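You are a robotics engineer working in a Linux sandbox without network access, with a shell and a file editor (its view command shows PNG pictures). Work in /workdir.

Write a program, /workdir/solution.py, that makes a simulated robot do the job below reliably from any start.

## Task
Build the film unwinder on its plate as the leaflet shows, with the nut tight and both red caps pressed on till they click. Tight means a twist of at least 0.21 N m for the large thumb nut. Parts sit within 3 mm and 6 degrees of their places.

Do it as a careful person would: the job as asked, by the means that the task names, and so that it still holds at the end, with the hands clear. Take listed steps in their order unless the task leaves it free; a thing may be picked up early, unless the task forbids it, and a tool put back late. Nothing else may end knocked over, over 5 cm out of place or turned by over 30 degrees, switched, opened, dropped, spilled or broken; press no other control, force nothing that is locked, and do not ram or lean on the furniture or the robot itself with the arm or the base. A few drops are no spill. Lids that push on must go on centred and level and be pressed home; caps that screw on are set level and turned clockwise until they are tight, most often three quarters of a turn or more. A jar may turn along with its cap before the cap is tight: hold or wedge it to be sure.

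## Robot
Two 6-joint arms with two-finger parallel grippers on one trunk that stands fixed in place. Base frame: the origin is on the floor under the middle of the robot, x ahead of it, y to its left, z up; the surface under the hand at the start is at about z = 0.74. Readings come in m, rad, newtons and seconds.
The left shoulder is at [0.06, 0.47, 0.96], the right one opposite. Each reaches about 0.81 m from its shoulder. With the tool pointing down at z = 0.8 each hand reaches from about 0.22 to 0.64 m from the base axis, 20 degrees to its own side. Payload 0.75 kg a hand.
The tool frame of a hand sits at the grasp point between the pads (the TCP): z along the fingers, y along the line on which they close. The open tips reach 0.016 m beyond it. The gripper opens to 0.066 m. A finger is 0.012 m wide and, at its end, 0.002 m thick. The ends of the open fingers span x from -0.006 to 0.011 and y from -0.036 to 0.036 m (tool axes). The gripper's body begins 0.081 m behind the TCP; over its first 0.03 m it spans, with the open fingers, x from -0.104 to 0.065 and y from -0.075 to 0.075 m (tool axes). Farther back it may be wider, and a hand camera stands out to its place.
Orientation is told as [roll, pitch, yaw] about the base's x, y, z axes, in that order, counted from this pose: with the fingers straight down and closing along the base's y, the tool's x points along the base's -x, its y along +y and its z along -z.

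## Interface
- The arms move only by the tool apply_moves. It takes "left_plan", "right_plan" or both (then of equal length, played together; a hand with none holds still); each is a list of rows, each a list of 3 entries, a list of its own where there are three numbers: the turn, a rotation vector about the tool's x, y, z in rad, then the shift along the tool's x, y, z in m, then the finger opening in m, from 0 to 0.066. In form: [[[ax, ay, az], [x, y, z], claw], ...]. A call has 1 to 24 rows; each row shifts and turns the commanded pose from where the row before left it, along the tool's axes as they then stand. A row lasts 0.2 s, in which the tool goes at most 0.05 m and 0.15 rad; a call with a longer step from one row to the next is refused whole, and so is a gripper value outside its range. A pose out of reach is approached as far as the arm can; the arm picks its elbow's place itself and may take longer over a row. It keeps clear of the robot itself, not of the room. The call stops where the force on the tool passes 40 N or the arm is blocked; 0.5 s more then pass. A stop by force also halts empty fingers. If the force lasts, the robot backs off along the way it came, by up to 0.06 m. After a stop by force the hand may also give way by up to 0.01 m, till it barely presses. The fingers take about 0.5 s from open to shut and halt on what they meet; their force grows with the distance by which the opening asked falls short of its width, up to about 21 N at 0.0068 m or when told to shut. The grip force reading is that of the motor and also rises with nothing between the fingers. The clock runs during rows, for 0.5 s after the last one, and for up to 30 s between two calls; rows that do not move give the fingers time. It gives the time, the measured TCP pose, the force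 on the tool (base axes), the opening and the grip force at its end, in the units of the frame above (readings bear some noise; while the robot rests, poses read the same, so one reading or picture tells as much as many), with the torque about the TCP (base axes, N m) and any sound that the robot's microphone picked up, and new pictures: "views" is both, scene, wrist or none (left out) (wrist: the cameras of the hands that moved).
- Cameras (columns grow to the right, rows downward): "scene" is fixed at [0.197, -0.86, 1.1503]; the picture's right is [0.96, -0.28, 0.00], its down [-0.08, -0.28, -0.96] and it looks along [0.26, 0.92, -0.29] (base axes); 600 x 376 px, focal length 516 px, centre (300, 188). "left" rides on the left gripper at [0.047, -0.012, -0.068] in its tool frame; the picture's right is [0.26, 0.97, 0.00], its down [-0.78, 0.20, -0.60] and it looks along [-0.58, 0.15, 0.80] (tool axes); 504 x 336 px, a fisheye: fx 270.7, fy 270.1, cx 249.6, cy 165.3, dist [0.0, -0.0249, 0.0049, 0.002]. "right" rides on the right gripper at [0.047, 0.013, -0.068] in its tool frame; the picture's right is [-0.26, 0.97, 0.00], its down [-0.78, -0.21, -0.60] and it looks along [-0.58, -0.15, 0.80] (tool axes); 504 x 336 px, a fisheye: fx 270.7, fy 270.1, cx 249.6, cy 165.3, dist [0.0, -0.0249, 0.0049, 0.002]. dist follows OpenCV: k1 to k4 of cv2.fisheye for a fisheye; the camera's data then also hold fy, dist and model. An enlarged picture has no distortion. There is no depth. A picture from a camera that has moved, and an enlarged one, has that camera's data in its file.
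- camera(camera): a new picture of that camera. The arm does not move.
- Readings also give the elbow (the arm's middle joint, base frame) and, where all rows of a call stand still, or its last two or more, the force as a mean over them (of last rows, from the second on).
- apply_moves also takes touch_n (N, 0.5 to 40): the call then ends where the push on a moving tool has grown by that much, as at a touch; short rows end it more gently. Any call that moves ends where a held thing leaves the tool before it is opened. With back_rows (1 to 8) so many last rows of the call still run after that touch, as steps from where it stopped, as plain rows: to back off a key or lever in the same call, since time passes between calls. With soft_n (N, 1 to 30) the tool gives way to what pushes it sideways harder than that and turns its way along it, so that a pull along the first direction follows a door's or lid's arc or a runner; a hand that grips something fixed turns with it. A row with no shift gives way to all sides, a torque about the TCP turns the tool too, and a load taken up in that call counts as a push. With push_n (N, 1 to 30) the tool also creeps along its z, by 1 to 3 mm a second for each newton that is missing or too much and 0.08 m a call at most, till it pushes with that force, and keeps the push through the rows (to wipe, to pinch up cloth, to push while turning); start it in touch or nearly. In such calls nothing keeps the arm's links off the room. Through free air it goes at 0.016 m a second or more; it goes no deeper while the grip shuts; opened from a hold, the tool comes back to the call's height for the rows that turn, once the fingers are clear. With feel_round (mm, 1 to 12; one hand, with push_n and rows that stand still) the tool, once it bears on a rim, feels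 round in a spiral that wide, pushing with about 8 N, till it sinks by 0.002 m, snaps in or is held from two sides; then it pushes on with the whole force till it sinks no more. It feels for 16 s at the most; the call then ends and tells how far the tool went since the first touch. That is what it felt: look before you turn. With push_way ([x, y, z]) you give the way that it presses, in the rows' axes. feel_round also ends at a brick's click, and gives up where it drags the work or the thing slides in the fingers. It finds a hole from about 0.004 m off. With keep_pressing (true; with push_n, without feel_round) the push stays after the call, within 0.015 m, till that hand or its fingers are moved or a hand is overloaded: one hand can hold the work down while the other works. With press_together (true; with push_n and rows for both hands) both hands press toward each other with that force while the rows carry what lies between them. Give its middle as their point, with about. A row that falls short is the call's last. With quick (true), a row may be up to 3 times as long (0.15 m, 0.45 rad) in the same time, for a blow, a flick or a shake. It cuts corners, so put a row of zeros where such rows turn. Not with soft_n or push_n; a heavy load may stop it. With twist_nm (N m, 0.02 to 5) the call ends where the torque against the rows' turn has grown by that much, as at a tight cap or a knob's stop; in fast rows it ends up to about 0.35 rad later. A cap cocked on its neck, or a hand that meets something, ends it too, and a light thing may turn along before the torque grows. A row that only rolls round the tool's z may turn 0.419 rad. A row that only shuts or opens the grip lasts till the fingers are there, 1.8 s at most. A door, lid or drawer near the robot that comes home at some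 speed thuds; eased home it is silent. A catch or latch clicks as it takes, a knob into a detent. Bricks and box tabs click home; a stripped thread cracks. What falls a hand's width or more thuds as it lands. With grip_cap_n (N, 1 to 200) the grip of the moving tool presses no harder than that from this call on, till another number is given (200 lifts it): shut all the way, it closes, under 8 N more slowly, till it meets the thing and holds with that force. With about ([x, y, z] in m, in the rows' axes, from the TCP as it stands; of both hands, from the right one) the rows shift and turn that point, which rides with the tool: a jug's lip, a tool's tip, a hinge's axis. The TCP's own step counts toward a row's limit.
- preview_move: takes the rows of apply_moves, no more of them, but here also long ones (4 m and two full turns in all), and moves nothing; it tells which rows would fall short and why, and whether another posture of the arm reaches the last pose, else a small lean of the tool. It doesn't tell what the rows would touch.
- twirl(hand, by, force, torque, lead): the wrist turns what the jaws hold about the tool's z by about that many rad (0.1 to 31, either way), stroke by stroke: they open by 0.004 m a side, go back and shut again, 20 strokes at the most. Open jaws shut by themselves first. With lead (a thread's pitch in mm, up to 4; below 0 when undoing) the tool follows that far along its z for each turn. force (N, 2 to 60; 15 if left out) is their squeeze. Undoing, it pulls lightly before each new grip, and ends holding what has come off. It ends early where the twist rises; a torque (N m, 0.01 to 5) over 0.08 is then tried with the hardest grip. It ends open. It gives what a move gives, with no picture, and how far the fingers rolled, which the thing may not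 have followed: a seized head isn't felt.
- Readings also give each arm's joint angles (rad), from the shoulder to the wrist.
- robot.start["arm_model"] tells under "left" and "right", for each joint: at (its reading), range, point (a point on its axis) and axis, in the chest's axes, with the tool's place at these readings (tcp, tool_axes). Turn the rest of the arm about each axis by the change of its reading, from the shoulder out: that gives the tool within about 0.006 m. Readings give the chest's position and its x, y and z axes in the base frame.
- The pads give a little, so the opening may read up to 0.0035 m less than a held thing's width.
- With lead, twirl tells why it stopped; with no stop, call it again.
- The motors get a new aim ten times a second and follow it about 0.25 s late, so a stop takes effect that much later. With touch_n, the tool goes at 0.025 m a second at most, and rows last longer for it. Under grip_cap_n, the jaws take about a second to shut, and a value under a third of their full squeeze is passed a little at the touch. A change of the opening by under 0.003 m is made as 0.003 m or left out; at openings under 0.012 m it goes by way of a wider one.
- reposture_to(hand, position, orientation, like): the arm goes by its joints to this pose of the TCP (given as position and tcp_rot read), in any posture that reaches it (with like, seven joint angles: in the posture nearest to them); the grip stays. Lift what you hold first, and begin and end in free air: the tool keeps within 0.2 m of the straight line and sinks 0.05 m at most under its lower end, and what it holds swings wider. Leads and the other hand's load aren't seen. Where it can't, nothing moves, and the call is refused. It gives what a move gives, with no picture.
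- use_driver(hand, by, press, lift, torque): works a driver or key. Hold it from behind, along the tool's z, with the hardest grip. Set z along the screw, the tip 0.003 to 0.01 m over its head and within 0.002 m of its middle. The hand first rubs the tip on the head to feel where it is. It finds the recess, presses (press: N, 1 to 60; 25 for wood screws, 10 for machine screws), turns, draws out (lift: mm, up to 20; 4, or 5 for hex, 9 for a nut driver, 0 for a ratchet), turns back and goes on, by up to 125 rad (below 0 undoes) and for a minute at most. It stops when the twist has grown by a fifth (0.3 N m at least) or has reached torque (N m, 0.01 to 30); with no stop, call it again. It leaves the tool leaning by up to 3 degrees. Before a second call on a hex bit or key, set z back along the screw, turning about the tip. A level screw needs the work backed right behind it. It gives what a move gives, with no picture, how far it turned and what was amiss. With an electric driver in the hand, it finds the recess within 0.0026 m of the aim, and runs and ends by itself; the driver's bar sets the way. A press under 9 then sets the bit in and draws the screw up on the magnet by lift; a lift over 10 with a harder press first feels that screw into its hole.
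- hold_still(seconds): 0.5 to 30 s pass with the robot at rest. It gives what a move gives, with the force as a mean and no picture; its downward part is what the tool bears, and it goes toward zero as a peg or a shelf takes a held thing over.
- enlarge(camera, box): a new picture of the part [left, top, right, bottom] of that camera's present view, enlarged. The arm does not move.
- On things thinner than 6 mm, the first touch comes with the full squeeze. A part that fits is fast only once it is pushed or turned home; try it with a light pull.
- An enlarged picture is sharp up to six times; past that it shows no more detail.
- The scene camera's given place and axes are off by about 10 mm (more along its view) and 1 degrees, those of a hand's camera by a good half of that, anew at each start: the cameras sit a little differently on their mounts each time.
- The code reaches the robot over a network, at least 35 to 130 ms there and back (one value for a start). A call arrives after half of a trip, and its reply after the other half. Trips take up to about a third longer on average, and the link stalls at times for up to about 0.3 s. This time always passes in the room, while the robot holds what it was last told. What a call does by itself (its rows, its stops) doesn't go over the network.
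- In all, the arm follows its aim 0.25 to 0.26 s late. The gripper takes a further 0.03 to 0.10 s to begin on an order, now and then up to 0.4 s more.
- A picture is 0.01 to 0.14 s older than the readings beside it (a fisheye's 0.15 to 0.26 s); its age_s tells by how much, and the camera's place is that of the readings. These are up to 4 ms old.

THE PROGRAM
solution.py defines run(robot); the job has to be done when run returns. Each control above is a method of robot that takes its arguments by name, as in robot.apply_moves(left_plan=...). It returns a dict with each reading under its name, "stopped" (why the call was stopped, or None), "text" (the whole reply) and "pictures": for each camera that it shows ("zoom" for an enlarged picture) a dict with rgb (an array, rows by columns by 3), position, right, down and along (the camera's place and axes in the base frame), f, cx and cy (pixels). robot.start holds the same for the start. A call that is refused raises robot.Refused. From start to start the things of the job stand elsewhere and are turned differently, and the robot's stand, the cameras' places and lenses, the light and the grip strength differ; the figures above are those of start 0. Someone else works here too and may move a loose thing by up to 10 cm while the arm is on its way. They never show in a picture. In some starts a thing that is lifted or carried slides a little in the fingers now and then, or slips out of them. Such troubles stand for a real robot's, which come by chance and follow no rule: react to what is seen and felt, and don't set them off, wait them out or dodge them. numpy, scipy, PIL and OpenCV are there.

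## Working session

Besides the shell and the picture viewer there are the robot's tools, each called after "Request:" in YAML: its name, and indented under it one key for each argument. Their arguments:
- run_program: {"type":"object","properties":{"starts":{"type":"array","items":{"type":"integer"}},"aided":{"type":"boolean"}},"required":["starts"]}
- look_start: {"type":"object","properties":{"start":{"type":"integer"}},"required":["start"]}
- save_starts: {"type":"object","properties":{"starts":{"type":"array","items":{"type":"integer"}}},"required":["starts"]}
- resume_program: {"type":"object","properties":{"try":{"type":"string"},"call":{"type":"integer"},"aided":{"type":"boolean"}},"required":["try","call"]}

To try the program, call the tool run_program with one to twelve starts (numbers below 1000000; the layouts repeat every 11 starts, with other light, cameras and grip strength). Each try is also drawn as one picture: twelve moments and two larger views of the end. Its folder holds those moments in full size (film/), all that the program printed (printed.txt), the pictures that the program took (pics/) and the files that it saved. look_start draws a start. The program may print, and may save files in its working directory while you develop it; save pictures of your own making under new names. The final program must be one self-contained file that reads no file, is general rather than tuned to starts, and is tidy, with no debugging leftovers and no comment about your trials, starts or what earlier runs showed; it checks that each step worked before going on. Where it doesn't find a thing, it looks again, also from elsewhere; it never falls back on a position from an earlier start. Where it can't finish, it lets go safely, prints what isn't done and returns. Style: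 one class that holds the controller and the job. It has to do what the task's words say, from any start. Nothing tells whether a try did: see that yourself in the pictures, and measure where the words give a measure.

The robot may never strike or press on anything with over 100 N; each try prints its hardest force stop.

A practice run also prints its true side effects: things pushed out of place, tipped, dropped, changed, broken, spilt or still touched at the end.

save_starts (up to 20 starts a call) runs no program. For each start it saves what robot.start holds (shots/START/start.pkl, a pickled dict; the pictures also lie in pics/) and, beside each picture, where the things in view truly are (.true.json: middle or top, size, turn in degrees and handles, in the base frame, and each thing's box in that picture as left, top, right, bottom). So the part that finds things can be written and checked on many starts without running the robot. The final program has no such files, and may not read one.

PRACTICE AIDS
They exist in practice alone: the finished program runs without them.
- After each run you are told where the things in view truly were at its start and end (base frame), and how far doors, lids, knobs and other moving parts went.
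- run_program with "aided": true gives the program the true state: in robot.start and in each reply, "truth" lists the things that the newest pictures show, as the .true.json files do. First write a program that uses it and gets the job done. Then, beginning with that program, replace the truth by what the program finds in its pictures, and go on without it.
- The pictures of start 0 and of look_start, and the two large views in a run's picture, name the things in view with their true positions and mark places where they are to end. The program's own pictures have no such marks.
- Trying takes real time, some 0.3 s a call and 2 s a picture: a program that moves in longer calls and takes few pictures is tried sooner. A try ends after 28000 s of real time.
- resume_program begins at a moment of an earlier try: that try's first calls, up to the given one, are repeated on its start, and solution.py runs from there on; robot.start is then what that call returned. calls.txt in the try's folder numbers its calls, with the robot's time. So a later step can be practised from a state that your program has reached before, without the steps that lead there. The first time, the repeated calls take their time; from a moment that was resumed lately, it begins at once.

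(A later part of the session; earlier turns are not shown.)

```bash
cd /workdir; cut -c1-220 runs/007_start0/printed.txt | head -24
```

```text
fingers True [-9.83  2.51 16.76 -4.58  4.38  7.11]
plate 0.89581645 [ 0.47 -0.09  0.75] 0.22850441932678223
0.9438202247191011 None
fingers True [-3.06  1.57  7.62  0.98  1.68 -2.11]
plate 0.88571876 [ 0.48 -0.1   0.75] 0.22743749618530273
0.9904761904761905 0
True [ 479.32 -103.25  747.92]
left pred err [ -2.3   -0.1   -3.61  24.81   0.47 -68.06] 0.89 225 True lead [ 2.45  0.1  11.77  2.45 -9.44 -5.26] [-6.82  2.83  1.21]
left pred err [ 4.08  1.49  0.58  1.24 -8.83 19.02] 0.89 171 True lead [ 2.73 14.94 -0.79 -4.99 -3.88 10.61] [ 7.6  -2.27  4.61]
left pred err [ -3.8    3.37   3.08 -13.88  -1.97 -12.05] 0.86 201 True lead [ -3.81 -34.72  10.39   7.89  -7.1   -7.18] [-3.99  6.3   6.56]
left pred err [-1.6   0.86  6.3   1.1  -2.58 -9.14] 0.9 228 True lead [ -1.33 -45.44  19.91  -0.37  -4.81  -3.58] [-2.37  0.74  4.28]
left pred err [ 3.05  0.33 -2.1  -0.15 -9.97 22.99] 0.9 179 True lead [  2.46  12.85  -6.33  -2.54 -10.11   9.89] [ 2.98 -1.42 -9.46]
left pred err [-0.18  4.89 -2.67  7.22  1.39 17.91] 0.9 156 True lead [ -2.5  -23.07  16.77   3.45   1.32   5.65] [-2.11  3.67 -7.31]
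left pred err [ 1.57 -1.51  3.74 -9.89 -9.53 -1.62] 0.87 218 True lead [ -2.98 -43.55  26.81   5.02 -20.62  -5.74] [ 4.59 -4.4   7.8 ]
[  3.19 -23.27  10.71  10.   -37.88  55.59   2.47  88.69  23.8   99.64   0.   -10.04   2.61  16.49  -4.06  10.57   8.18] [ 481.54 -106.56  749.51]
guard film roll settle True 5.5 [ 0.14 -0.16  0.6  -5.41 -4.04 -1.47] lead [-1.19  8.6  -2.31  2.27 -4.93  0.84]
right pred err [ 2.62  1.85 -1.35  2.05  2.88  1.71] 0.88 221 True lead [ 1.64  2.78 -0.7  -0.89  2.25 -9.49] [-1.47 -6.66  9.53]
right pred err [ 0.11  0.61  1.23  6.28 -7.51  9.43] 0.86 204 True lead [ -2.8  -32.09   8.79   2.74  -6.81  -4.47] [0.37 1.06 4.92]
right pred err [  0.19   0.42  -0.09  -6.45  -2.63 -10.  ] 0.88 211 True lead [  5.36 -23.6    5.44 -16.5   -6.49  18.44] [ 1.39  1.32 -3.25]
right pred err [ 0.34 -0.59  0.98 -4.73  6.51 -8.61] 0.87 215 True lead [ 1.61  6.13 -5.07  1.87  3.64  5.55] [-0.1  -0.56  1.78]
right pred err [-0.1  -0.23 -0.25  1.9   2.15  8.51] 0.87 201 True lead [-2.66  6.85 10.58  4.39 -9.62 -9.38] [-1.46 -0.42 -2.43]
right pred err [-1.62 -1.87  0.6  -5.44  3.7   2.66] 0.86 188 True lead [  2.64   6.62  -3.24   0.86   3.52 -10.49] [0.37 1.24 0.55]
right pred err [-0.5  -0.67  0.62 -0.45 -0.79 -2.5 ] 0.87 220 True lead [  0.32 -19.15   4.59   0.91  -9.16   4.24] [ 0.57  1.83 -1.21]
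[  1.97  28.34 -15.   -14.    13.86  15.41 -30.1  -12.81   6.07 -51.26  -0.05  -3.21   1.13   7.34  -2.57   6.07  -4.55] [ 482.28 -103.48  747.54]
```

```bash
cd /workdir && ls && cat make.sh && wc -l src/*.py dev/*.py
```

```text
__pycache__
dev
make.sh
mont.py
pics
runs
shots
solution.py
src
start0
t1.py
v
#!/bin/bash
cd /workdir; cat src/*.py > solution.py; for d in "$@"; do cat dev/$d.py >> solution.py; done; python3 -m py_compile solution.py
   41 src/a_head.py
   99 src/b_geom.py
  183 src/c_edges.py
   55 src/d_maps.py
  245 src/e_ctrl.py
   18 dev/arm0.py
   47 dev/base.py
   53 dev/d1.py
   24 dev/e1.py
   37 dev/e2.py
   25 dev/e3.py
   20 dev/e4.py
   74 dev/edge0.py
   52 dev/fing.py
   17 dev/fit0.py
   11 dev/fit1.py
   29 dev/fit2.py
   29 dev/fit3.py
   11 dev/h1.py
   15 dev/h2.py
   16 dev/h3.py
    7 dev/h4.py
   30 dev/kin0.py
   27 dev/kin1.py
   16 dev/plot.py
 1181 total
```

```bash
cd /workdir && cat src/a_head.py src/b_geom.py src/c_edges.py
```

```text
"""Builds the film unwinder on its plate, in the order of the leaflet.

Each arm first calibrates its joints and its camera against the plate and its own fingertips. Every part is
then found, measured between the fingers, threaded onto its post under closed-loop control, and checked.
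Poses are 4x4 matrices, lengths metres, angles radians.
"""
from types import SimpleNamespace

import cv2
import numpy as np

MM = 1e-3
UP = np.array([0.0, 0.0, 1.0])
TABLE = 0.74

# The plate, in its own frame: origin in the middle of its top, y towards the spindle.
PLATE_HALF = (59.15 * MM, 91.1 * MM)
PLATE_THICKNESS = 8 * MM
SPINDLE_AT = (0.0, 35 * MM)
POSTS_AT = ((-33 * MM, -62 * MM), (33 * MM, -62 * MM))
MARK_RADIUS = 15 * MM

# The arm.
HANDS = ("left", "right")
JOINTS = [0, 1, 3, 4, 5, 6]                    # the joints that move, among the seven that are read
SHOULDER = 1
WRIST_TO_TCP = 0.2
LONGEST_REACH = 0.592                          # shoulder to wrist
PLAY = np.array([2.2, 16.0, 4.0, 2.0, 3.0, 3.0]) * 1e-3      # half the dead band that friction gives each joint
DOWNWARD = np.diag([-1.0, 1.0, -1.0])
FULL_OPENING = 0.066

# A finger, in the tool frame: its tip, and how its sides spread with the distance behind the tip.
TIP_X = (-3.0 * MM, 6.8 * MM)
TIP_Z = 15.9 * MM
TIP_THICKNESS = 2 * MM
SPREAD_BACK, SPREAD_FRONT, SPREAD_OUT, SPREAD_IN = 0.353, 0.207, 0.417, 0.096

# Spread of an arm's unknowns: joint offsets, sag under gravity, place and turn of the camera on its mount.
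CALIBRATION_SPREAD = np.r_[[0.04] * 6, 0.03, 0.03, 0.03, 0.05, 0.05, [0.007] * 3, [0.007] * 3]


# ---------------------------------------------------------------------------------------------- geometry

def rotation(vector):
    return cv2.Rodrigues(np.asarray(vector, float))[0]


def rotation_vector(matrix):
    skew = np.array([matrix[2, 1] - matrix[1, 2], matrix[0, 2] - matrix[2, 0], matrix[1, 0] - matrix[0, 1]]) / 2
    sine = np.linalg.norm(skew)
    return skew * np.arctan2(sine, (np.trace(matrix) - 1) / 2) / sine if sine > 1e-12 else skew


def pose(position=(0, 0, 0), axes=np.eye(3)):
    result = np.eye(4)
    result[:3, :3], result[:3, 3] = axes, position
    return result


def inverse(frame):
    return pose(-frame[:3, :3].T @ frame[:3, 3], frame[:3, :3].T)


def carried(frame, points):
    """Points of a frame, in the frame that it is given in."""
    return np.asarray(points) @ frame[:3, :3].T + frame[:3, 3]


def nudged(frame, step):
    """The frame shifted by step[:3] and turned about its own origin by step[3:]."""
    return pose(frame[:3, 3] + step[:3], rotation(step[3:]) @ frame[:3, :3])


def gap(goal, frame):
    """The step that nudges the frame onto the goal."""
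    return np.r_[goal[:3, 3] - frame[:3, 3], rotation_vector(goal[:3, :3] @ frame[:3, :3].T)]


def raised(frame, height):
    return pose(frame[:3, 3] + height * UP, frame[:3, :3])


def tool_axes(heading, lean):
    """Fingers that close level and lean from straight down towards the heading."""
    return rotation(heading * UP) @ rotation([0, -lean, 0]) @ DOWNWARD


def holding(point, axes, place):
    """The tool pose with these axes that brings a point of the tool to a place."""
    return pose(np.asarray(place) - axes @ point, axes)


def bearing(vector):
    return np.arctan2(vector[1], vector[0])


def unit(vectors):
    return vectors / np.maximum(np.linalg.norm(vectors, axis=-1, keepdims=True), 1e-12)


def slope(function, x, step=1e-6):
    """Value and Jacobian of a function."""
    value = function(x)
    return value, np.array([function(x + step * row) - value for row in np.eye(len(x))]).T / step


def forward(arm, angles):
    """Tool pose for joint angles, with the joints' axes and a point on each."""
    chain, axes, points = np.eye(4), np.empty((6, 3)), np.empty((6, 3))
    for i in range(6):
        axes[i], points[i] = chain[:3, :3] @ arm.axes[i], carried(chain, arm.points[i])
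        turn = rotation(arm.axes[i] * (angles[i] - arm.rest[i]))
        chain = chain @ pose(arm.points[i] - turn @ arm.points[i], turn)
    return chain @ arm.rest_tool, axes, points


def jacobian(axes, points, place):
    return np.r_[np.cross(axes, place - points).T, axes.T]


def solve_joints(model, goal, angles):
    """Joint angles, near the given ones, at which model(angles) puts the tool at the goal."""
    for _ in range(40):
        tool, axes, points = model(angles)
        miss = gap(goal, tool)
        if np.abs(miss).max() < 1e-6:
            break
        matrix = jacobian(axes, points, tool[:3, 3])
        step = np.linalg.solve(matrix.T @ matrix + 1e-6 * np.eye(6), matrix.T @ miss)
        angles = angles + step / max(1.0, np.abs(step).max() / 0.3)
    return angles


def deflected(arm, angles, calibration):
    """Like forward(), for the true arm: its joints are offset and sag under the hand's weight."""
    tool, axes, points = forward(arm, angles)
    levers = -np.cross(axes, carried(tool, (0, 0, -0.1)) - points)[:, 2]
    return forward(arm, angles + calibration[:6] + np.r_[0, calibration[6:11]] * levers)


# ------------------------------------------------------------------------------------ fitting models to edges

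def project(view, points):
    local = carried(inverse(view.camera), points)
    return local[..., :2] / np.maximum(local[..., 2:], 1e-4) * view.focal + view.centre


def sample(image, pixels, outside=0):
    grid = np.float32(pixels - 0.5)
    return cv2.remap(image, grid[..., 0], grid[..., 1], cv2.INTER_LINEAR, borderValue=outside)


def brightness(colour):
    return (colour[..., 0] + colour[..., 1] + colour[..., 2]) / 3


def blueness(colour):
    return (colour[..., 2] - colour[..., 0]) / (brightness(colour) + 20)


def line_edge(start, end, outward, count, test):
    """An edge is its sample points, their tangents, their outward sides and a test of the colours across it."""
    start, end = np.asarray(start, float), np.asarray(end, float)
    points = start + (end - start) * (np.arange(count)[:, None] + 0.5) / count
    return points, np.tile(unit(end - start), (count, 1)), np.tile(np.asarray(outward, float), (count, 1)), test


def arc_edge(middle, radius, count, test, first=0.0, last=2 * np.pi):
    angles = first + (last - first) * (np.arange(count) + 0.5) / count
    outward = np.c_[np.cos(angles), np.sin(angles), np.zeros(count)]
    return np.asarray(middle) + radius * outward, np.cross(UP, outward), outward, test


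def facing_arc(middle, radius, eye):
    """First and last angle of the side of an upright cylinder that faces the eye."""
    towards = eye[:2] - np.asarray(middle)[:2]
    half = np.arccos(min(radius / max(np.linalg.norm(towards), 1e-9), 1.0))
    return bearing(towards) - half, bearing(towards) + half


def flank_edges(middle, radius, low, high, eye, count, test):
    """The two outlines of an upright cylinder."""
    first, last = facing_arc(middle, radius, eye)
    edges = []
    for angle in (first, last) if last - first > 1 else ():
        outward = np.array([np.cos(angle), np.sin(angle), 0])
        foot = np.r_[middle[:2], 0] + radius * outward
        edges.append(line_edge(foot + low * UP, foot + high * UP, outward, count, test))
    return edges


def plate_edges(eye, black_side, bare=True):
    """The plate's outline and marks, and the posts' flanks while they are bare."""
    def outline(inner, outer):
        return (blueness(inner) < 0.22) & (brightness(inner) > 50) & (blueness(outer) > blueness(inner) + 0.22)

    def darker(inner, outer):
        return (brightness(inner) < 0.8 * brightness(outer)) & (np.abs(blueness(outer)) < 0.22)

    def lighter(inner, outer):
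        ratio = brightness(outer) / (brightness(inner) + 1)
        return (ratio < 0.96) & (ratio > 0.5) & (np.abs(blueness(outer)) < 0.22)

    edges = []
    for axis, sign in ((0, -1), (0, 1), (1, -1), (1, 1)):
        outward, along = sign * np.eye(3)[axis], PLATE_HALF[1 - axis] * np.eye(3)[1 - axis]
        bevel = 1.7 * MM if eye @ outward > PLATE_HALF[axis] else 0.55 * MM
        middle = outward * PLATE_HALF[axis] - bevel * UP
        edges.append(line_edge(middle - along, middle + along, outward, 36 - 12 * axis, outline))
    if black_side is not None:
        for side, at in enumerate(POSTS_AT):
            edges.append(arc_edge((*at, 0), MARK_RADIUS, 36, darker if side == black_side else lighter))
            if bare:
                edges += flank_edges(at, 3.95 * MM, 3 * MM, 42 * MM, eye, 8, darker)
        if bare:
            edges += flank_edges(SPINDLE_AT, 5.95 * MM, 3 * MM, 47 * MM, eye, 14, darker)
    return edges


def finger_edges(opening):
    def outline(inner, outer):
        return (brightness(inner) < 80) & (brightness(outer) > brightness(inner) + 25)

    edges, length = [], 28 * MM
    for side in (-1, 1):
        back, front = (np.array([x, side * opening / 2, TIP_Z]) for x in TIP_X)
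        corner = front + (0, side * TIP_THICKNESS, 0)
        edges += [line_edge(back + (MM, 0, 0), front - (MM, 0, 0), (0, -0.3 * side, 1), 10, outline),
                  line_edge(back, back + length * np.array([-SPREAD_BACK, side * SPREAD_IN, -1]),
                            (-0.3, -side, 0), 20, outline),
                  line_edge(corner, corner + length * np.array([SPREAD_FRONT, side * SPREAD_OUT, -1]),
                            (1, 0.3 * side, 0.5), 20, outline)]
    return edges


def behind_fingers(view, points, margin=0.7 * MM):
    """Which points the camera's own fingers hide."""
    shape = points.shape[:-1]
    to_tool = inverse(view.tool)
    eye = carried(to_tool, view.camera[:3, 3])
    rays = carried(to_tool, points.reshape(-1, 3)) - eye
    hidden = np.zeros(len(rays), bool)
    for side in (-1, 1):
        half = view.opening / 2
        faces = np.array([(0, 0, 1, TIP_Z), (0, 0, -1, 0.085),
                          (1, 0, SPREAD_FRONT, TIP_X[1] + SPREAD_FRONT * TIP_Z),
                          (-1, 0, SPREAD_BACK, SPREAD_BACK * TIP_Z - TIP_X[0]),
                          (0, side, SPREAD_OUT, half + TIP_THICKNESS + SPREAD_OUT * TIP_Z),
                          (0, -side, -SPREAD_IN, -half - SPREAD_IN * TIP_Z)])
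        closing = rays @ faces[:, :3].T
        crossing = (faces[:, 3] + margin - faces[:, :3] @ eye) / np.where(closing == 0, 1e-12, closing)
        enter = np.where(closing < 0, crossing, 0).max(axis=1)
        hidden |= enter < np.minimum(np.where(closing >= 0, crossing, 1).min(axis=1), 1)
    return hidden.reshape(shape)


def behind_cylinder(eye, points, radius, low, high):
    """Which points an upright cylinder about the origin hides from the eye."""
    rays = points - eye
    square = np.maximum((rays[..., :2] ** 2).sum(axis=-1), 1e-12)
    nearest = -(rays[..., :2] @ eye[:2]) / square
    inside = nearest ** 2 - (eye[:2] @ eye[:2] - radius ** 2) / square
    half = np.sqrt(np.maximum(inside, 0))
    rise = np.where(rays[..., 2] == 0, 1e-12, rays[..., 2])
    levels = np.array([(low - eye[2]) / rise, (high - eye[2]) / rise])
    enter = np.maximum(np.maximum(nearest - half, levels.min(axis=0)), 0)
    return (inside > 0) & (enter < np.minimum(np.minimum(nearest + half, levels.max(axis=0)), 1))


def match_edges(view, frame, edges, span, hidden):
    """Searches across each visible sample of the edges, span pixels either way, for the edge in the picture."""
    matches, offsets = [], np.arange(-span, span + 1)
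    for local, tangents, outward, test in edges:
        points = carried(frame, local)
        pixels = project(view, points)
        normals = unit(project(view, carried(frame, local + 1e-4 * tangents)) - pixels)[:, ::-1] * (1, -1)
        outwards = project(view, carried(frame, local + 1e-4 * outward)) - pixels
        normals *= np.where((normals * outwards).sum(axis=1) < 0, -1, 1)[:, None]
        visible = (pixels > 4).all(axis=1) & (pixels < np.array(view.image.shape[1::-1]) - 4).all(axis=1)
        visible &= ~hidden(points)
        if not visible.any():
            continue
        local, pixels, normals = local[visible], pixels[visible], normals[visible]
        probes = pixels[:, None] + normals[:, None] * np.arange(-span - 3, span + 4)[:, None]
        colours = sample(view.image, np.clip(probes, 0.5, np.array(view.image.shape[1::-1]) - 0.5))
        contrast = np.linalg.norm(colours[:, 2:] - colours[:, :-2], axis=2)
        before, here, after = contrast[:, 1:-3], contrast[:, 2:-2], contrast[:, 3:-1]
        merit = here * ((here >= before) & (here >= after) & test(colours[:, :-6], colours[:, 6:]))
        merit *= np.exp(-0.5 * (offsets / (0.8 * span)) ** 2)
        best = (np.arange(len(local)), merit.argmax(axis=1))
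        fraction = 0.5 * (before - after)[best] / np.minimum((before + after - 2 * here)[best], -1e-6)
        matches.append((local, pixels + normals * (offsets[best[1]] + fraction)[:, None], normals, merit[best] > 4))
    if not matches:
        return np.zeros((0, 3)), np.zeros((0, 2)), np.zeros((0, 2)), np.zeros(0, bool)
    return [np.concatenate(column) for column in zip(*matches)]


def fit_model(view, edges_for, guess, spread, spans, hidden):
    """Moves a rigid model from its guessed frame onto the picture's edges, coarse to fine.

    Gives the frame, what the picture tells of it (inverse covariance), and how many and what share of the
    visible samples lie on an edge.
    """
    frame, prior = guess, np.diag(1 / np.square(spread))
    fit = SimpleNamespace(frame=guess, information=np.zeros((6, 6)), count=0, share=0.0)
    for span in spans:
        eye = carried(inverse(frame), view.camera[:3, 3])
        local, pixels, normals, found = match_edges(view, frame, edges_for(eye), span, hidden)
        if found.sum() < 8:
            return SimpleNamespace(frame=guess, information=np.zeros((6, 6)), count=0, share=0.0)
        local, pixels, normals = local[found], pixels[found], normals[found]
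        for scale in np.maximum(span / np.array([2, 3, 5, 7, 7]), 0.5):
            misses, matrix = slope(lambda step: ((project(view, carried(nudged(frame, step), local)) - pixels)
                                                 * normals).sum(axis=1), np.zeros(6))
            weighted = matrix.T / (scale ** 2 + misses ** 2) / 4
            fit.information = weighted @ matrix
            frame = nudged(frame, np.linalg.solve(fit.information + prior,
                                                  prior @ gap(guess, frame) - weighted @ misses))
        fit.frame, fit.count = frame, int((np.abs(misses) < max(1.2, view.focal / 500)).sum())
        fit.share = fit.count / len(found)
    return fit
```

```bash
cd /workdir && cat src/d_maps.py src/e_ctrl.py dev/d1.py
```

```text
# ------------------------------------------------------------------------------------------ finding things

def bench_map(view, area, height, cell):
    """The picture laid flat on a level plane: colours, and where the picture shows that plane at all."""
    xs, ys = np.arange(area[0], area[1], cell), np.arange(area[2], area[3], cell)
    points = np.dstack([*np.meshgrid(xs, ys, indexing="ij"), np.full((len(xs), len(ys)), height)])
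    pixels = project(view, points)
    seen = (pixels > 1).all(axis=2) & (pixels < np.array(view.image.shape[1::-1]) - 1).all(axis=2)
    seen[seen] = ~behind_fingers(view, points[seen], 3 * MM)
    return sample(view.image, np.clip(pixels, -9, 9999)), seen


def mean_under(kernel, mask, seen):
    """Mean of a mask under a kernel at every cell, and the share of the kernel that is seen there."""
    kernel = np.float32(kernel) / kernel.sum()
    share = cv2.filter2D(np.float32(seen), -1, kernel, borderType=cv2.BORDER_CONSTANT)
    total = cv2.filter2D(np.float32(mask * seen), -1, kernel, borderType=cv2.BORDER_CONSTANT)
    return total / np.maximum(share, 1e-3), share


def find_plate(view, area, cell=4 * MM):
    """Best place for a grey rectangle of the plate's size on the blue bench: score and frame."""
    colours, seen = bench_map(view, area, TABLE + PLATE_THICKNESS, cell)
    grey = (np.abs(blueness(colours)) < 0.22) & (brightness(colours) > 60)
    bench = blueness(colours) > 0.3
    xs, ys = np.meshgrid(*[np.arange(-35, 36) * cell] * 2, indexing="ij")
    best = (0.0, None)
    for heading in np.radians(np.arange(-90, 90, 5)):
        beyond = np.maximum(np.abs(xs * np.cos(heading) + ys * np.sin(heading)) - PLATE_HALF[0],
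                            np.abs(ys * np.cos(heading) - xs * np.sin(heading)) - PLATE_HALF[1])
        inner, share = mean_under(beyond < 0, grey, seen)
        outer, _ = mean_under((beyond > 0) & (beyond < 20 * MM), bench, seen)
        score = inner * outer * np.minimum(share / 0.8, 1)
        i, j = np.unravel_index(score.argmax(), score.shape)
        if score[i, j] > best[0]:
            best = (score[i, j], pose((area[0] + i * cell, area[2] + j * cell, TABLE + PLATE_THICKNESS),
                                      rotation(heading * UP)))
    return best


def find_black_mark(view, plate):
    """The plate's frame turned so that the posts lie at its -y end, and which of them has the black mark."""
    choices = []
    for frame in (plate, plate @ pose(axes=rotation(np.pi * UP))):
        for side, at in enumerate(POSTS_AT):
            ring = carried(frame, arc_edge((*at, 0), 0.65 * MARK_RADIUS, 24, None)[0])
            shown = ring[~behind_fingers(view, ring, 4 * MM)]
            if len(shown) > 12:
                choices.append((np.median(brightness(sample(view.image, project(view, shown)[None]))), frame, side))
    choices.sort(key=lambda choice: choice[0])
    if len(choices) < 3 or choices[0][0] > 0.65 * choices[1][0]:
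        return None, None
    return choices[0][1:]


class UnwinderBuilder:
    """The controller of both arms and the job that they do."""

    def __init__(self, robot):
        self.robot = robot
        self.reading = robot.start
        self.arms = {hand: self.make_arm(hand) for hand in HANDS}
        self.sounds = []
        self.plate = None
        self.black_side = None
        self.sightings = []
        self.setup()

    # ------------------------------------------------------------------------------------------- readings

    def make_arm(self, hand):
        start = self.robot.start
        model = start["arm_model"][hand]
        chest = pose(start["chest position"], np.array(start["chest axes"]).T)
        arm = SimpleNamespace(hand=hand, rest=np.array(model["at"])[JOINTS], limits=np.array(model["range"])[JOINTS])
        arm.points = carried(chest, np.array(model["point"])[JOINTS])
        arm.axes = unit(np.array(model["axis"])[JOINTS] @ chest[:3, :3].T)
        arm.rest_tool = chest @ pose(model["tcp"], self.squared(np.array(model["tool_axes"]).T))
        arm.shoulder = arm.points[SHOULDER]
        arm.calibration = np.zeros(len(CALIBRATION_SPREAD))
        arm.mount = inverse(self.read_tool(arm)) @ self.read_camera(start["pictures"][hand])
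        arm.angles = arm.rest
        self.read_joints(arm)
        arm.aim, arm.way, arm.opening = arm.angles.copy(), np.zeros(6), FULL_OPENING
        arm.calibrated, arm.load = False, None
        return arm

    @staticmethod
    def squared(axes):
        left, _, right = np.linalg.svd(axes)
        return left @ right

    def read_tool(self, arm):
        roll, pitch, yaw = self.reading[arm.hand + "_tcp_rot"]
        axes = rotation([0, 0, yaw]) @ rotation([0, pitch, 0]) @ rotation([roll, 0, 0]) @ DOWNWARD
        return pose(self.reading[arm.hand + "_position"], axes)

    def read_camera(self, picture):
        axes = np.array([picture["right"], picture["down"], picture["along"]]).T
        return pose(picture["position"], self.squared(axes))

    def read_joints(self, arm):
        """The joint angles, from the pose reading, which is finer than their own."""
        coarse = np.array(self.reading[arm.hand + "_joint angles"])[JOINTS]
        arm.angles = solve_joints(lambda angles: forward(arm, angles), self.read_tool(arm), coarse)

    def width(self, arm):
        return self.reading[arm.hand + "_opening"]

    def tool(self, arm):
        """Where the tool truly is."""
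        return deflected(arm, arm.angles, arm.calibration)[0]

    def joints_for(self, arm, goal, near):
        return solve_joints(lambda angles: deflected(arm, angles, arm.calibration), goal, near)

    # --------------------------------------------------------------------------------------------- motion

    def send(self, arm, aims, opening=None):
        """Commands a series of joint aims, one row each unless a step is too long. False if the arm stopped."""
        if opening is not None:
            arm.opening = float(np.clip(opening, 0, FULL_OPENING))
        rows, last = [], forward(arm, arm.aim)[0]
        for aim in aims:
            goal = forward(arm, aim)[0]
            step = gap(goal, last)
            only_roll = np.abs(aim - arm.aim)[:5].max() < 1e-9
            count = int(max(np.linalg.norm(step[:3]) / 0.049, np.linalg.norm(step[3:]) / (0.3 if only_roll else 0.148)))
            for _ in range(count + 1):
                part = step / (count + 1)
                rows.append([(part[3:] @ last[:3, :3]).tolist(), (part[:3] @ last[:3, :3]).tolist(), arm.opening])
                last = nudged(last, part)
            arm.aim, last = aim, goal
        for first in range(0, len(rows), 24):
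            self.reading = self.robot.apply_moves(**{arm.hand + "_plan": rows[first:first + 24]})
            self.hear()
            for each in self.arms.values():
                self.read_joints(each)
            if self.reading["stopped"]:
                arm.aim, arm.way = arm.angles.copy(), np.zeros(6)
                return False
        return True

    def hear(self):
        pass

    def follow(self, arm, path, opening=None, lead_limits=None):
        """Takes the joints along a path of angles; where one turns round, its aim jumps across its dead band."""
        aims, aim, last = [], arm.aim, arm.angles
        for angles in path:
            way = np.where(np.abs(angles - last) > 4e-4, np.sign(angles - last), arm.way)
            aim = aim + angles - last + PLAY * (way - arm.way)
            if lead_limits is not None:
                aim = np.clip(aim, angles + lead_limits[0], angles + lead_limits[1])
            aims.append(np.clip(aim, np.maximum(arm.limits[:, 0], [-9, -9, 0.5, -9, -9, -9]), arm.limits[:, 1]))
            arm.way, last = way, angles
        return self.send(arm, aims, opening)

    def within_reach(self, arm, goal):
        """The goal, drawn in towards the shoulder as far as the arm's length demands."""
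        wrist = carried(goal, (0, 0, -WRIST_TO_TCP)) - arm.shoulder
        excess = np.linalg.norm(wrist[:2]) - np.sqrt(LONGEST_REACH ** 2 - wrist[2] ** 2)
        return nudged(goal, np.r_[-max(excess, 0) * unit(wrist[:2]), 0, 0, 0, 0])

    def glide(self, arm, goals, pace=0.035, opening=None):
        """Moves the tool through the goals on straight lines, at most pace a row, easing in and out."""
        path, tool, angles = [], self.tool(arm), arm.angles
        for goal in goals:
            step = gap(goal, tool)
            count = int(max(np.linalg.norm(step[:3]) / pace, np.linalg.norm(step[3:]) / 0.12) * 1.2) + 1
            for share in np.arange(1, count + 1) / count:
                eased = share - 0.2 * np.sin(2 * np.pi * share) / (2 * np.pi)
                angles = self.joints_for(arm, self.within_reach(arm, nudged(tool, step * eased)), angles)
                path.append(angles)
            tool = goal
        return self.follow(arm, path, opening)

    def miss(self, arm, goal, point):
        """How far a point of the tool, and the tool's axes, are from where the goal puts them."""
        return gap(goal @ pose(point), self.tool(arm) @ pose(point))

    def correct(self, arm, miss, point, lead_limits=None):
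        """One small step that takes out a miss, above all its sideways part, sparing joints a turn round."""
        tool, axes, points = deflected(arm, arm.angles, arm.calibration)
        weights = 1 / np.array([0.2 * MM, 0.2 * MM, 1.0 * MM, 0.006, 0.006, 0.02])
        matrix = jacobian(axes, points, carried(tool, point)) * weights[:, None]
        free = np.ones(6, bool)
        for _ in range(3):
            step = np.zeros(6)
            step[free] = np.linalg.solve(matrix[:, free].T @ matrix[:, free] + 400 * np.eye(free.sum()),
                                         matrix[:, free].T @ (miss * weights))
            futile = (step * arm.way < 0) & (np.abs(step) < 0.3 * PLAY)
            if not futile.any():
                break
            free &= ~futile
        return self.follow(arm, [arm.angles + step], lead_limits=lead_limits)

    def settle(self, arm, goal, point, sideways=0.4 * MM, height=1.5 * MM, tries=12):
        """Closes in on a goal until a point of the tool is within the tolerances."""
        for _ in range(tries):
            miss = self.miss(arm, goal, point)
            if np.linalg.norm(miss[:2]) < sideways and abs(miss[2]) < height and np.linalg.norm(miss[3:5]) < 0.015:
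                return True
            self.correct(arm, 0.7 * miss, point)
        return False

    def set_opening(self, arm, opening):
        self.send(arm, [arm.aim] * 2, opening)

    # ---------------------------------------------------------------------------------- pictures, calibration

    def look(self, arm, box):
        """An enlarged picture by the arm's camera, with the camera's true place."""
        picture = self.robot.enlarge(camera=arm.hand, box=[int(value) for value in box])["pictures"]["zoom"]
        read = self.read_camera(picture) @ inverse(arm.mount)
        view = SimpleNamespace(arm=arm, image=cv2.GaussianBlur(np.float32(picture["rgb"]), (0, 0), 0.8),
                               focal=picture["f"], centre=np.array([picture["cx"], picture["cy"]]),
                               angles=solve_joints(lambda angles: forward(arm, angles), read, arm.angles),
                               opening=self.width(arm))
        return self.locate(view)

    @staticmethod
    def true_mount(arm, calibration):
        return nudged(arm.mount, calibration[11:])

    def locate(self, view):
        view.tool = deflected(view.arm, view.angles, view.arm.calibration)[0]
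        view.camera = view.tool @ self.true_mount(view.arm, view.arm.calibration)
        return view

    def note_sighting(self, view, fit, of_plate):
        """Keeps a fit as evidence for the calibration."""
        turn = np.kron(np.eye(2), (np.eye(4) if of_plate else view.tool)[:3, :3])
        covariance = np.linalg.inv(turn.T @ fit.information @ turn + np.eye(6))
        floor = np.diag(np.square([0.2 * MM] * 3 + [0.001] * 3)) * (1 if of_plate else 4)
        self.sightings.append(SimpleNamespace(
            arm=view.arm, angles=view.angles, of_plate=of_plate, seen=inverse(view.camera) @ fit.frame,
            weight=np.linalg.cholesky(np.linalg.inv(covariance + floor)).T))

    def sight_fingers(self, view):
        known = any(each.arm is view.arm and not each.of_plate for each in self.sightings)
        fit = fit_model(view, lambda eye: finger_edges(view.opening), view.tool, [0.007] * 3 + [0.007] * 3,
                        (8, 4, 3) if known else (60, 40, 20, 10, 5, 3), lambda points: np.zeros(len(points), bool))
        if fit.share > 0.5:
            self.note_sighting(view, fit, False)
            self.calibrate()
            self.locate(view)
        return fit.share > 0.5

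    def sight_plate(self, view, guess, spans):
        fit = fit_model(view, lambda eye: plate_edges(eye, self.black_side, self.bare), guess,
                        [0.02] * 3 + [0.06] * 3, spans, lambda points: self.hidden(view, points))
        good = fit.share > 0.5 and fit.count > 50
        if good:
            self.note_sighting(view, fit, True)
            self.calibrate()
            self.locate(view)
        return good

    def calibrate(self):
        """Fits the plate's place and both arms' unknowns to all sightings so far."""
        size = len(CALIBRATION_SPREAD)
        for _ in range(3):
            plate = np.eye(4) if self.plate is None else self.plate
            unknowns = np.concatenate([np.zeros(4)] + [arm.calibration for arm in self.arms.values()])
            unknowns[2] = 0 if self.plate is None else plate[2, 3] - TABLE - PLATE_THICKNESS
            normal = np.diag(1 / np.square(np.r_[1, 1, 0.005, 1, CALIBRATION_SPREAD, CALIBRATION_SPREAD]))
            pull = -normal @ unknowns
            for each in self.sightings:
                columns = np.r_[:4, 4 + size * HANDS.index(each.arm.hand) + np.arange(size)]
                miss, matrix = self.sighting_miss(each, plate)
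                miss, matrix = each.weight @ miss, each.weight @ matrix
                trust = 1 / (1 + miss @ miss / 30)
                normal[np.ix_(columns, columns)] += trust * matrix.T @ matrix
                pull[columns] -= trust * matrix.T @ miss
            step = np.linalg.solve(normal, pull)
            if self.plate is not None:
                self.plate = nudged(plate, np.r_[step[:3], 0, 0, step[3]])
            for arm, change in zip(self.arms.values(), step[4:].reshape(2, size)):
                arm.calibration = arm.calibration + change

    def sighting_miss(self, sighting, plate):
        """By how much a sighting disagrees with the calibration, and how that changes with the unknowns."""
        arm = sighting.arm
        mount = self.true_mount(arm, arm.calibration)
        tool, axes, points = deflected(arm, sighting.angles, arm.calibration)
        base = tool if sighting.of_plate else np.eye(4)
        camera = base @ mount
        seen = camera @ sighting.seen
        matrix = np.zeros((6, 4 + len(CALIBRATION_SPREAD)))
        matrix[:3, -6:-3] = base[:3, :3]
        matrix[:, -3:] = jacobian(base[:3, :3].T, camera[:3, 3], seen[:3, 3])
        if not sighting.of_plate:
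            return gap(seen, np.eye(4)), matrix
        levers = -np.cross(axes, carried(tool, (0, 0, -0.1)) - points)[:, 2]
        matrix[[0, 1, 2, 5], [0, 1, 2, 3]] = -1
        matrix[:, 4:10] = jacobian(axes, points, seen[:3, 3])
        matrix[:, 10:15] = matrix[:, 5:10] * levers[1:]
        return gap(seen, plate), matrix

    def setup(self):
        self.bare = True
    def hidden(self, view, points):
        return behind_fingers(view, points)

import pickle, time
np.set_printoptions(linewidth=200, suppress=True, precision=2)
def run(robot):
    b = UnwinderBuilder(robot); views = []
    def look(arm, box, tag):
        v = b.look(arm, box); v.tag = tag; views.append(v); return v
    truth = {}
    try:
        area = (0.17, 0.72, -0.5, 0.4)
        for arm, s in zip(b.arms.values(), (1, -1)):
            b.glide(arm, [pose((0.37, s * 0.15 - 0.05, 1.04), tool_axes(-s * 0.1, 0.12))])
        for arm in b.arms.values():
            v = look(arm, (70, 0, 430, 200), 'survey')
            print('fingers', b.sight_fingers(v), arm.calibration[11:] * 1e3)
            t = time.time(); score, guess = find_plate(v, area); print('plate', score, guess[:3, 3], time.time() - t)
            if score > 0.5:
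                fit = fit_model(v, lambda eye: plate_edges(eye, None), guess, [0.02] * 3 + [0.06] * 3, (16, 8, 4), lambda p: behind_fingers(v, p))
                fr, side = find_black_mark(v, fit.frame); print(fit.share, side)
                if fr is not None:
                    if b.plate is None: b.plate, b.black_side = pose(np.r_[fr[:2, 3], .748], rotation(UP * bearing(fr[:3, 0]))), side
                    print(b.sight_plate(v, fr, (8, 4, 3)), b.plate[:3, 3] * 1e3)
        for arm, s in zip(b.arms.values(), (1, -1)):
            other = b.arms[HANDS[s > 0]]
            b.glide(other, [pose((0.27, -s * 0.33, 1.0), tool_axes(s * 0.3, 0))])
            az = bearing(b.plate[:3, 3] - arm.shoulder)
            for dh, lean, z, op in ((0, 0.0, .95, .066), (.5, .3, .9, .05), (0, .5, .88, .04), (-.5, .15, .92, .066), (0, .2, .87, .055), (0.2, 0.0, .88, .06), (0, .4, .93, .066)):
                R = tool_axes(az + dh, lean); d = unit(R @ (-.22, 0, 1)); eye = b.plate[:3, 3] - d * (z + .06 - .748) / -d[2]
                g = holding(arm.mount[:3, 3], R, eye); g[2, 3] = z
                b.glide(arm, [g], opening=op)
                v = look(arm, (85, 0, 415, 240), 'cal'); b.sight_fingers(v)
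                fit = fit_model(v, lambda eye: plate_edges(eye, b.black_side), b.plate, [0.02] * 3 + [0.06] * 3, (40, 20, 10, 5, 3), lambda p: behind_fingers(v, p))
                print(arm.hand, 'pred err', gap(fit.frame, b.plate) * 1e3, round(fit.share, 2), fit.count, b.sight_plate(v, fit.frame, (3,)), 'lead', (arm.aim - arm.angles) * 1e3, b.miss(arm, b.within_reach(arm, g), (0, 0, 0))[:3] * 1e3)
            print(arm.calibration * 1e3, b.plate[:3, 3] * 1e3)
            for t in robot.start['truth']:
                if not any(k in t['name'] for k in ('washer', 'hub', 'film', 'disc', 'roller', 'nut', 'cap')): continue
                P = np.array(t['centre'])
                if min(b.arms.values(), key=lambda a: np.linalg.norm(P - a.shoulder)) is not arm: continue
                lean = np.arcsin(np.clip((np.linalg.norm((P - arm.shoulder)[:2]) - .575) / .2, 0, .55))
                g = holding(np.array([.002, 0, .016]), tool_axes(bearing(P - arm.shoulder), lean), (P[0], P[1], .85))
                b.glide(arm, [raised(b.tool(arm), .9 - b.tool(arm)[2, 3]), raised(g, .04), g], opening=.066)
                n0 = b.reading['clock']; ok = b.settle(arm, g, (0, 0, .016)); print(t['name'], 'settle', ok, round(b.reading['clock'] - n0, 1), b.miss(arm, g, (0, 0, .016)) * 1e3, 'lead', (arm.aim - arm.angles) * 1e3)
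                cam = b.tool(arm) @ b.true_mount(arm, arm.calibration); l = carried(inverse(cam), P); th = np.arctan2(np.hypot(*l[:2]), l[2]); uv = 270 * th * unit(l[:2]) + (250, 165); w = 270 * (t['size'][0] / 2 + .022) / np.linalg.norm(l)
                v = look(arm, np.clip([uv[0] - w, uv[1] - w, uv[0] + w, uv[1] + w], 0, [504, 336] * 2), t['name']); v.truth = t
            b.glide(arm, [raised(b.tool(arm), .95 - b.tool(arm)[2, 3])])
    finally:
        for v in views: b.locate(v); v.image = np.uint8(v.image + .5)
        pickle.dump((views, b.plate, b.sightings, robot.start['truth']), open('views.pkl', 'wb'))
```

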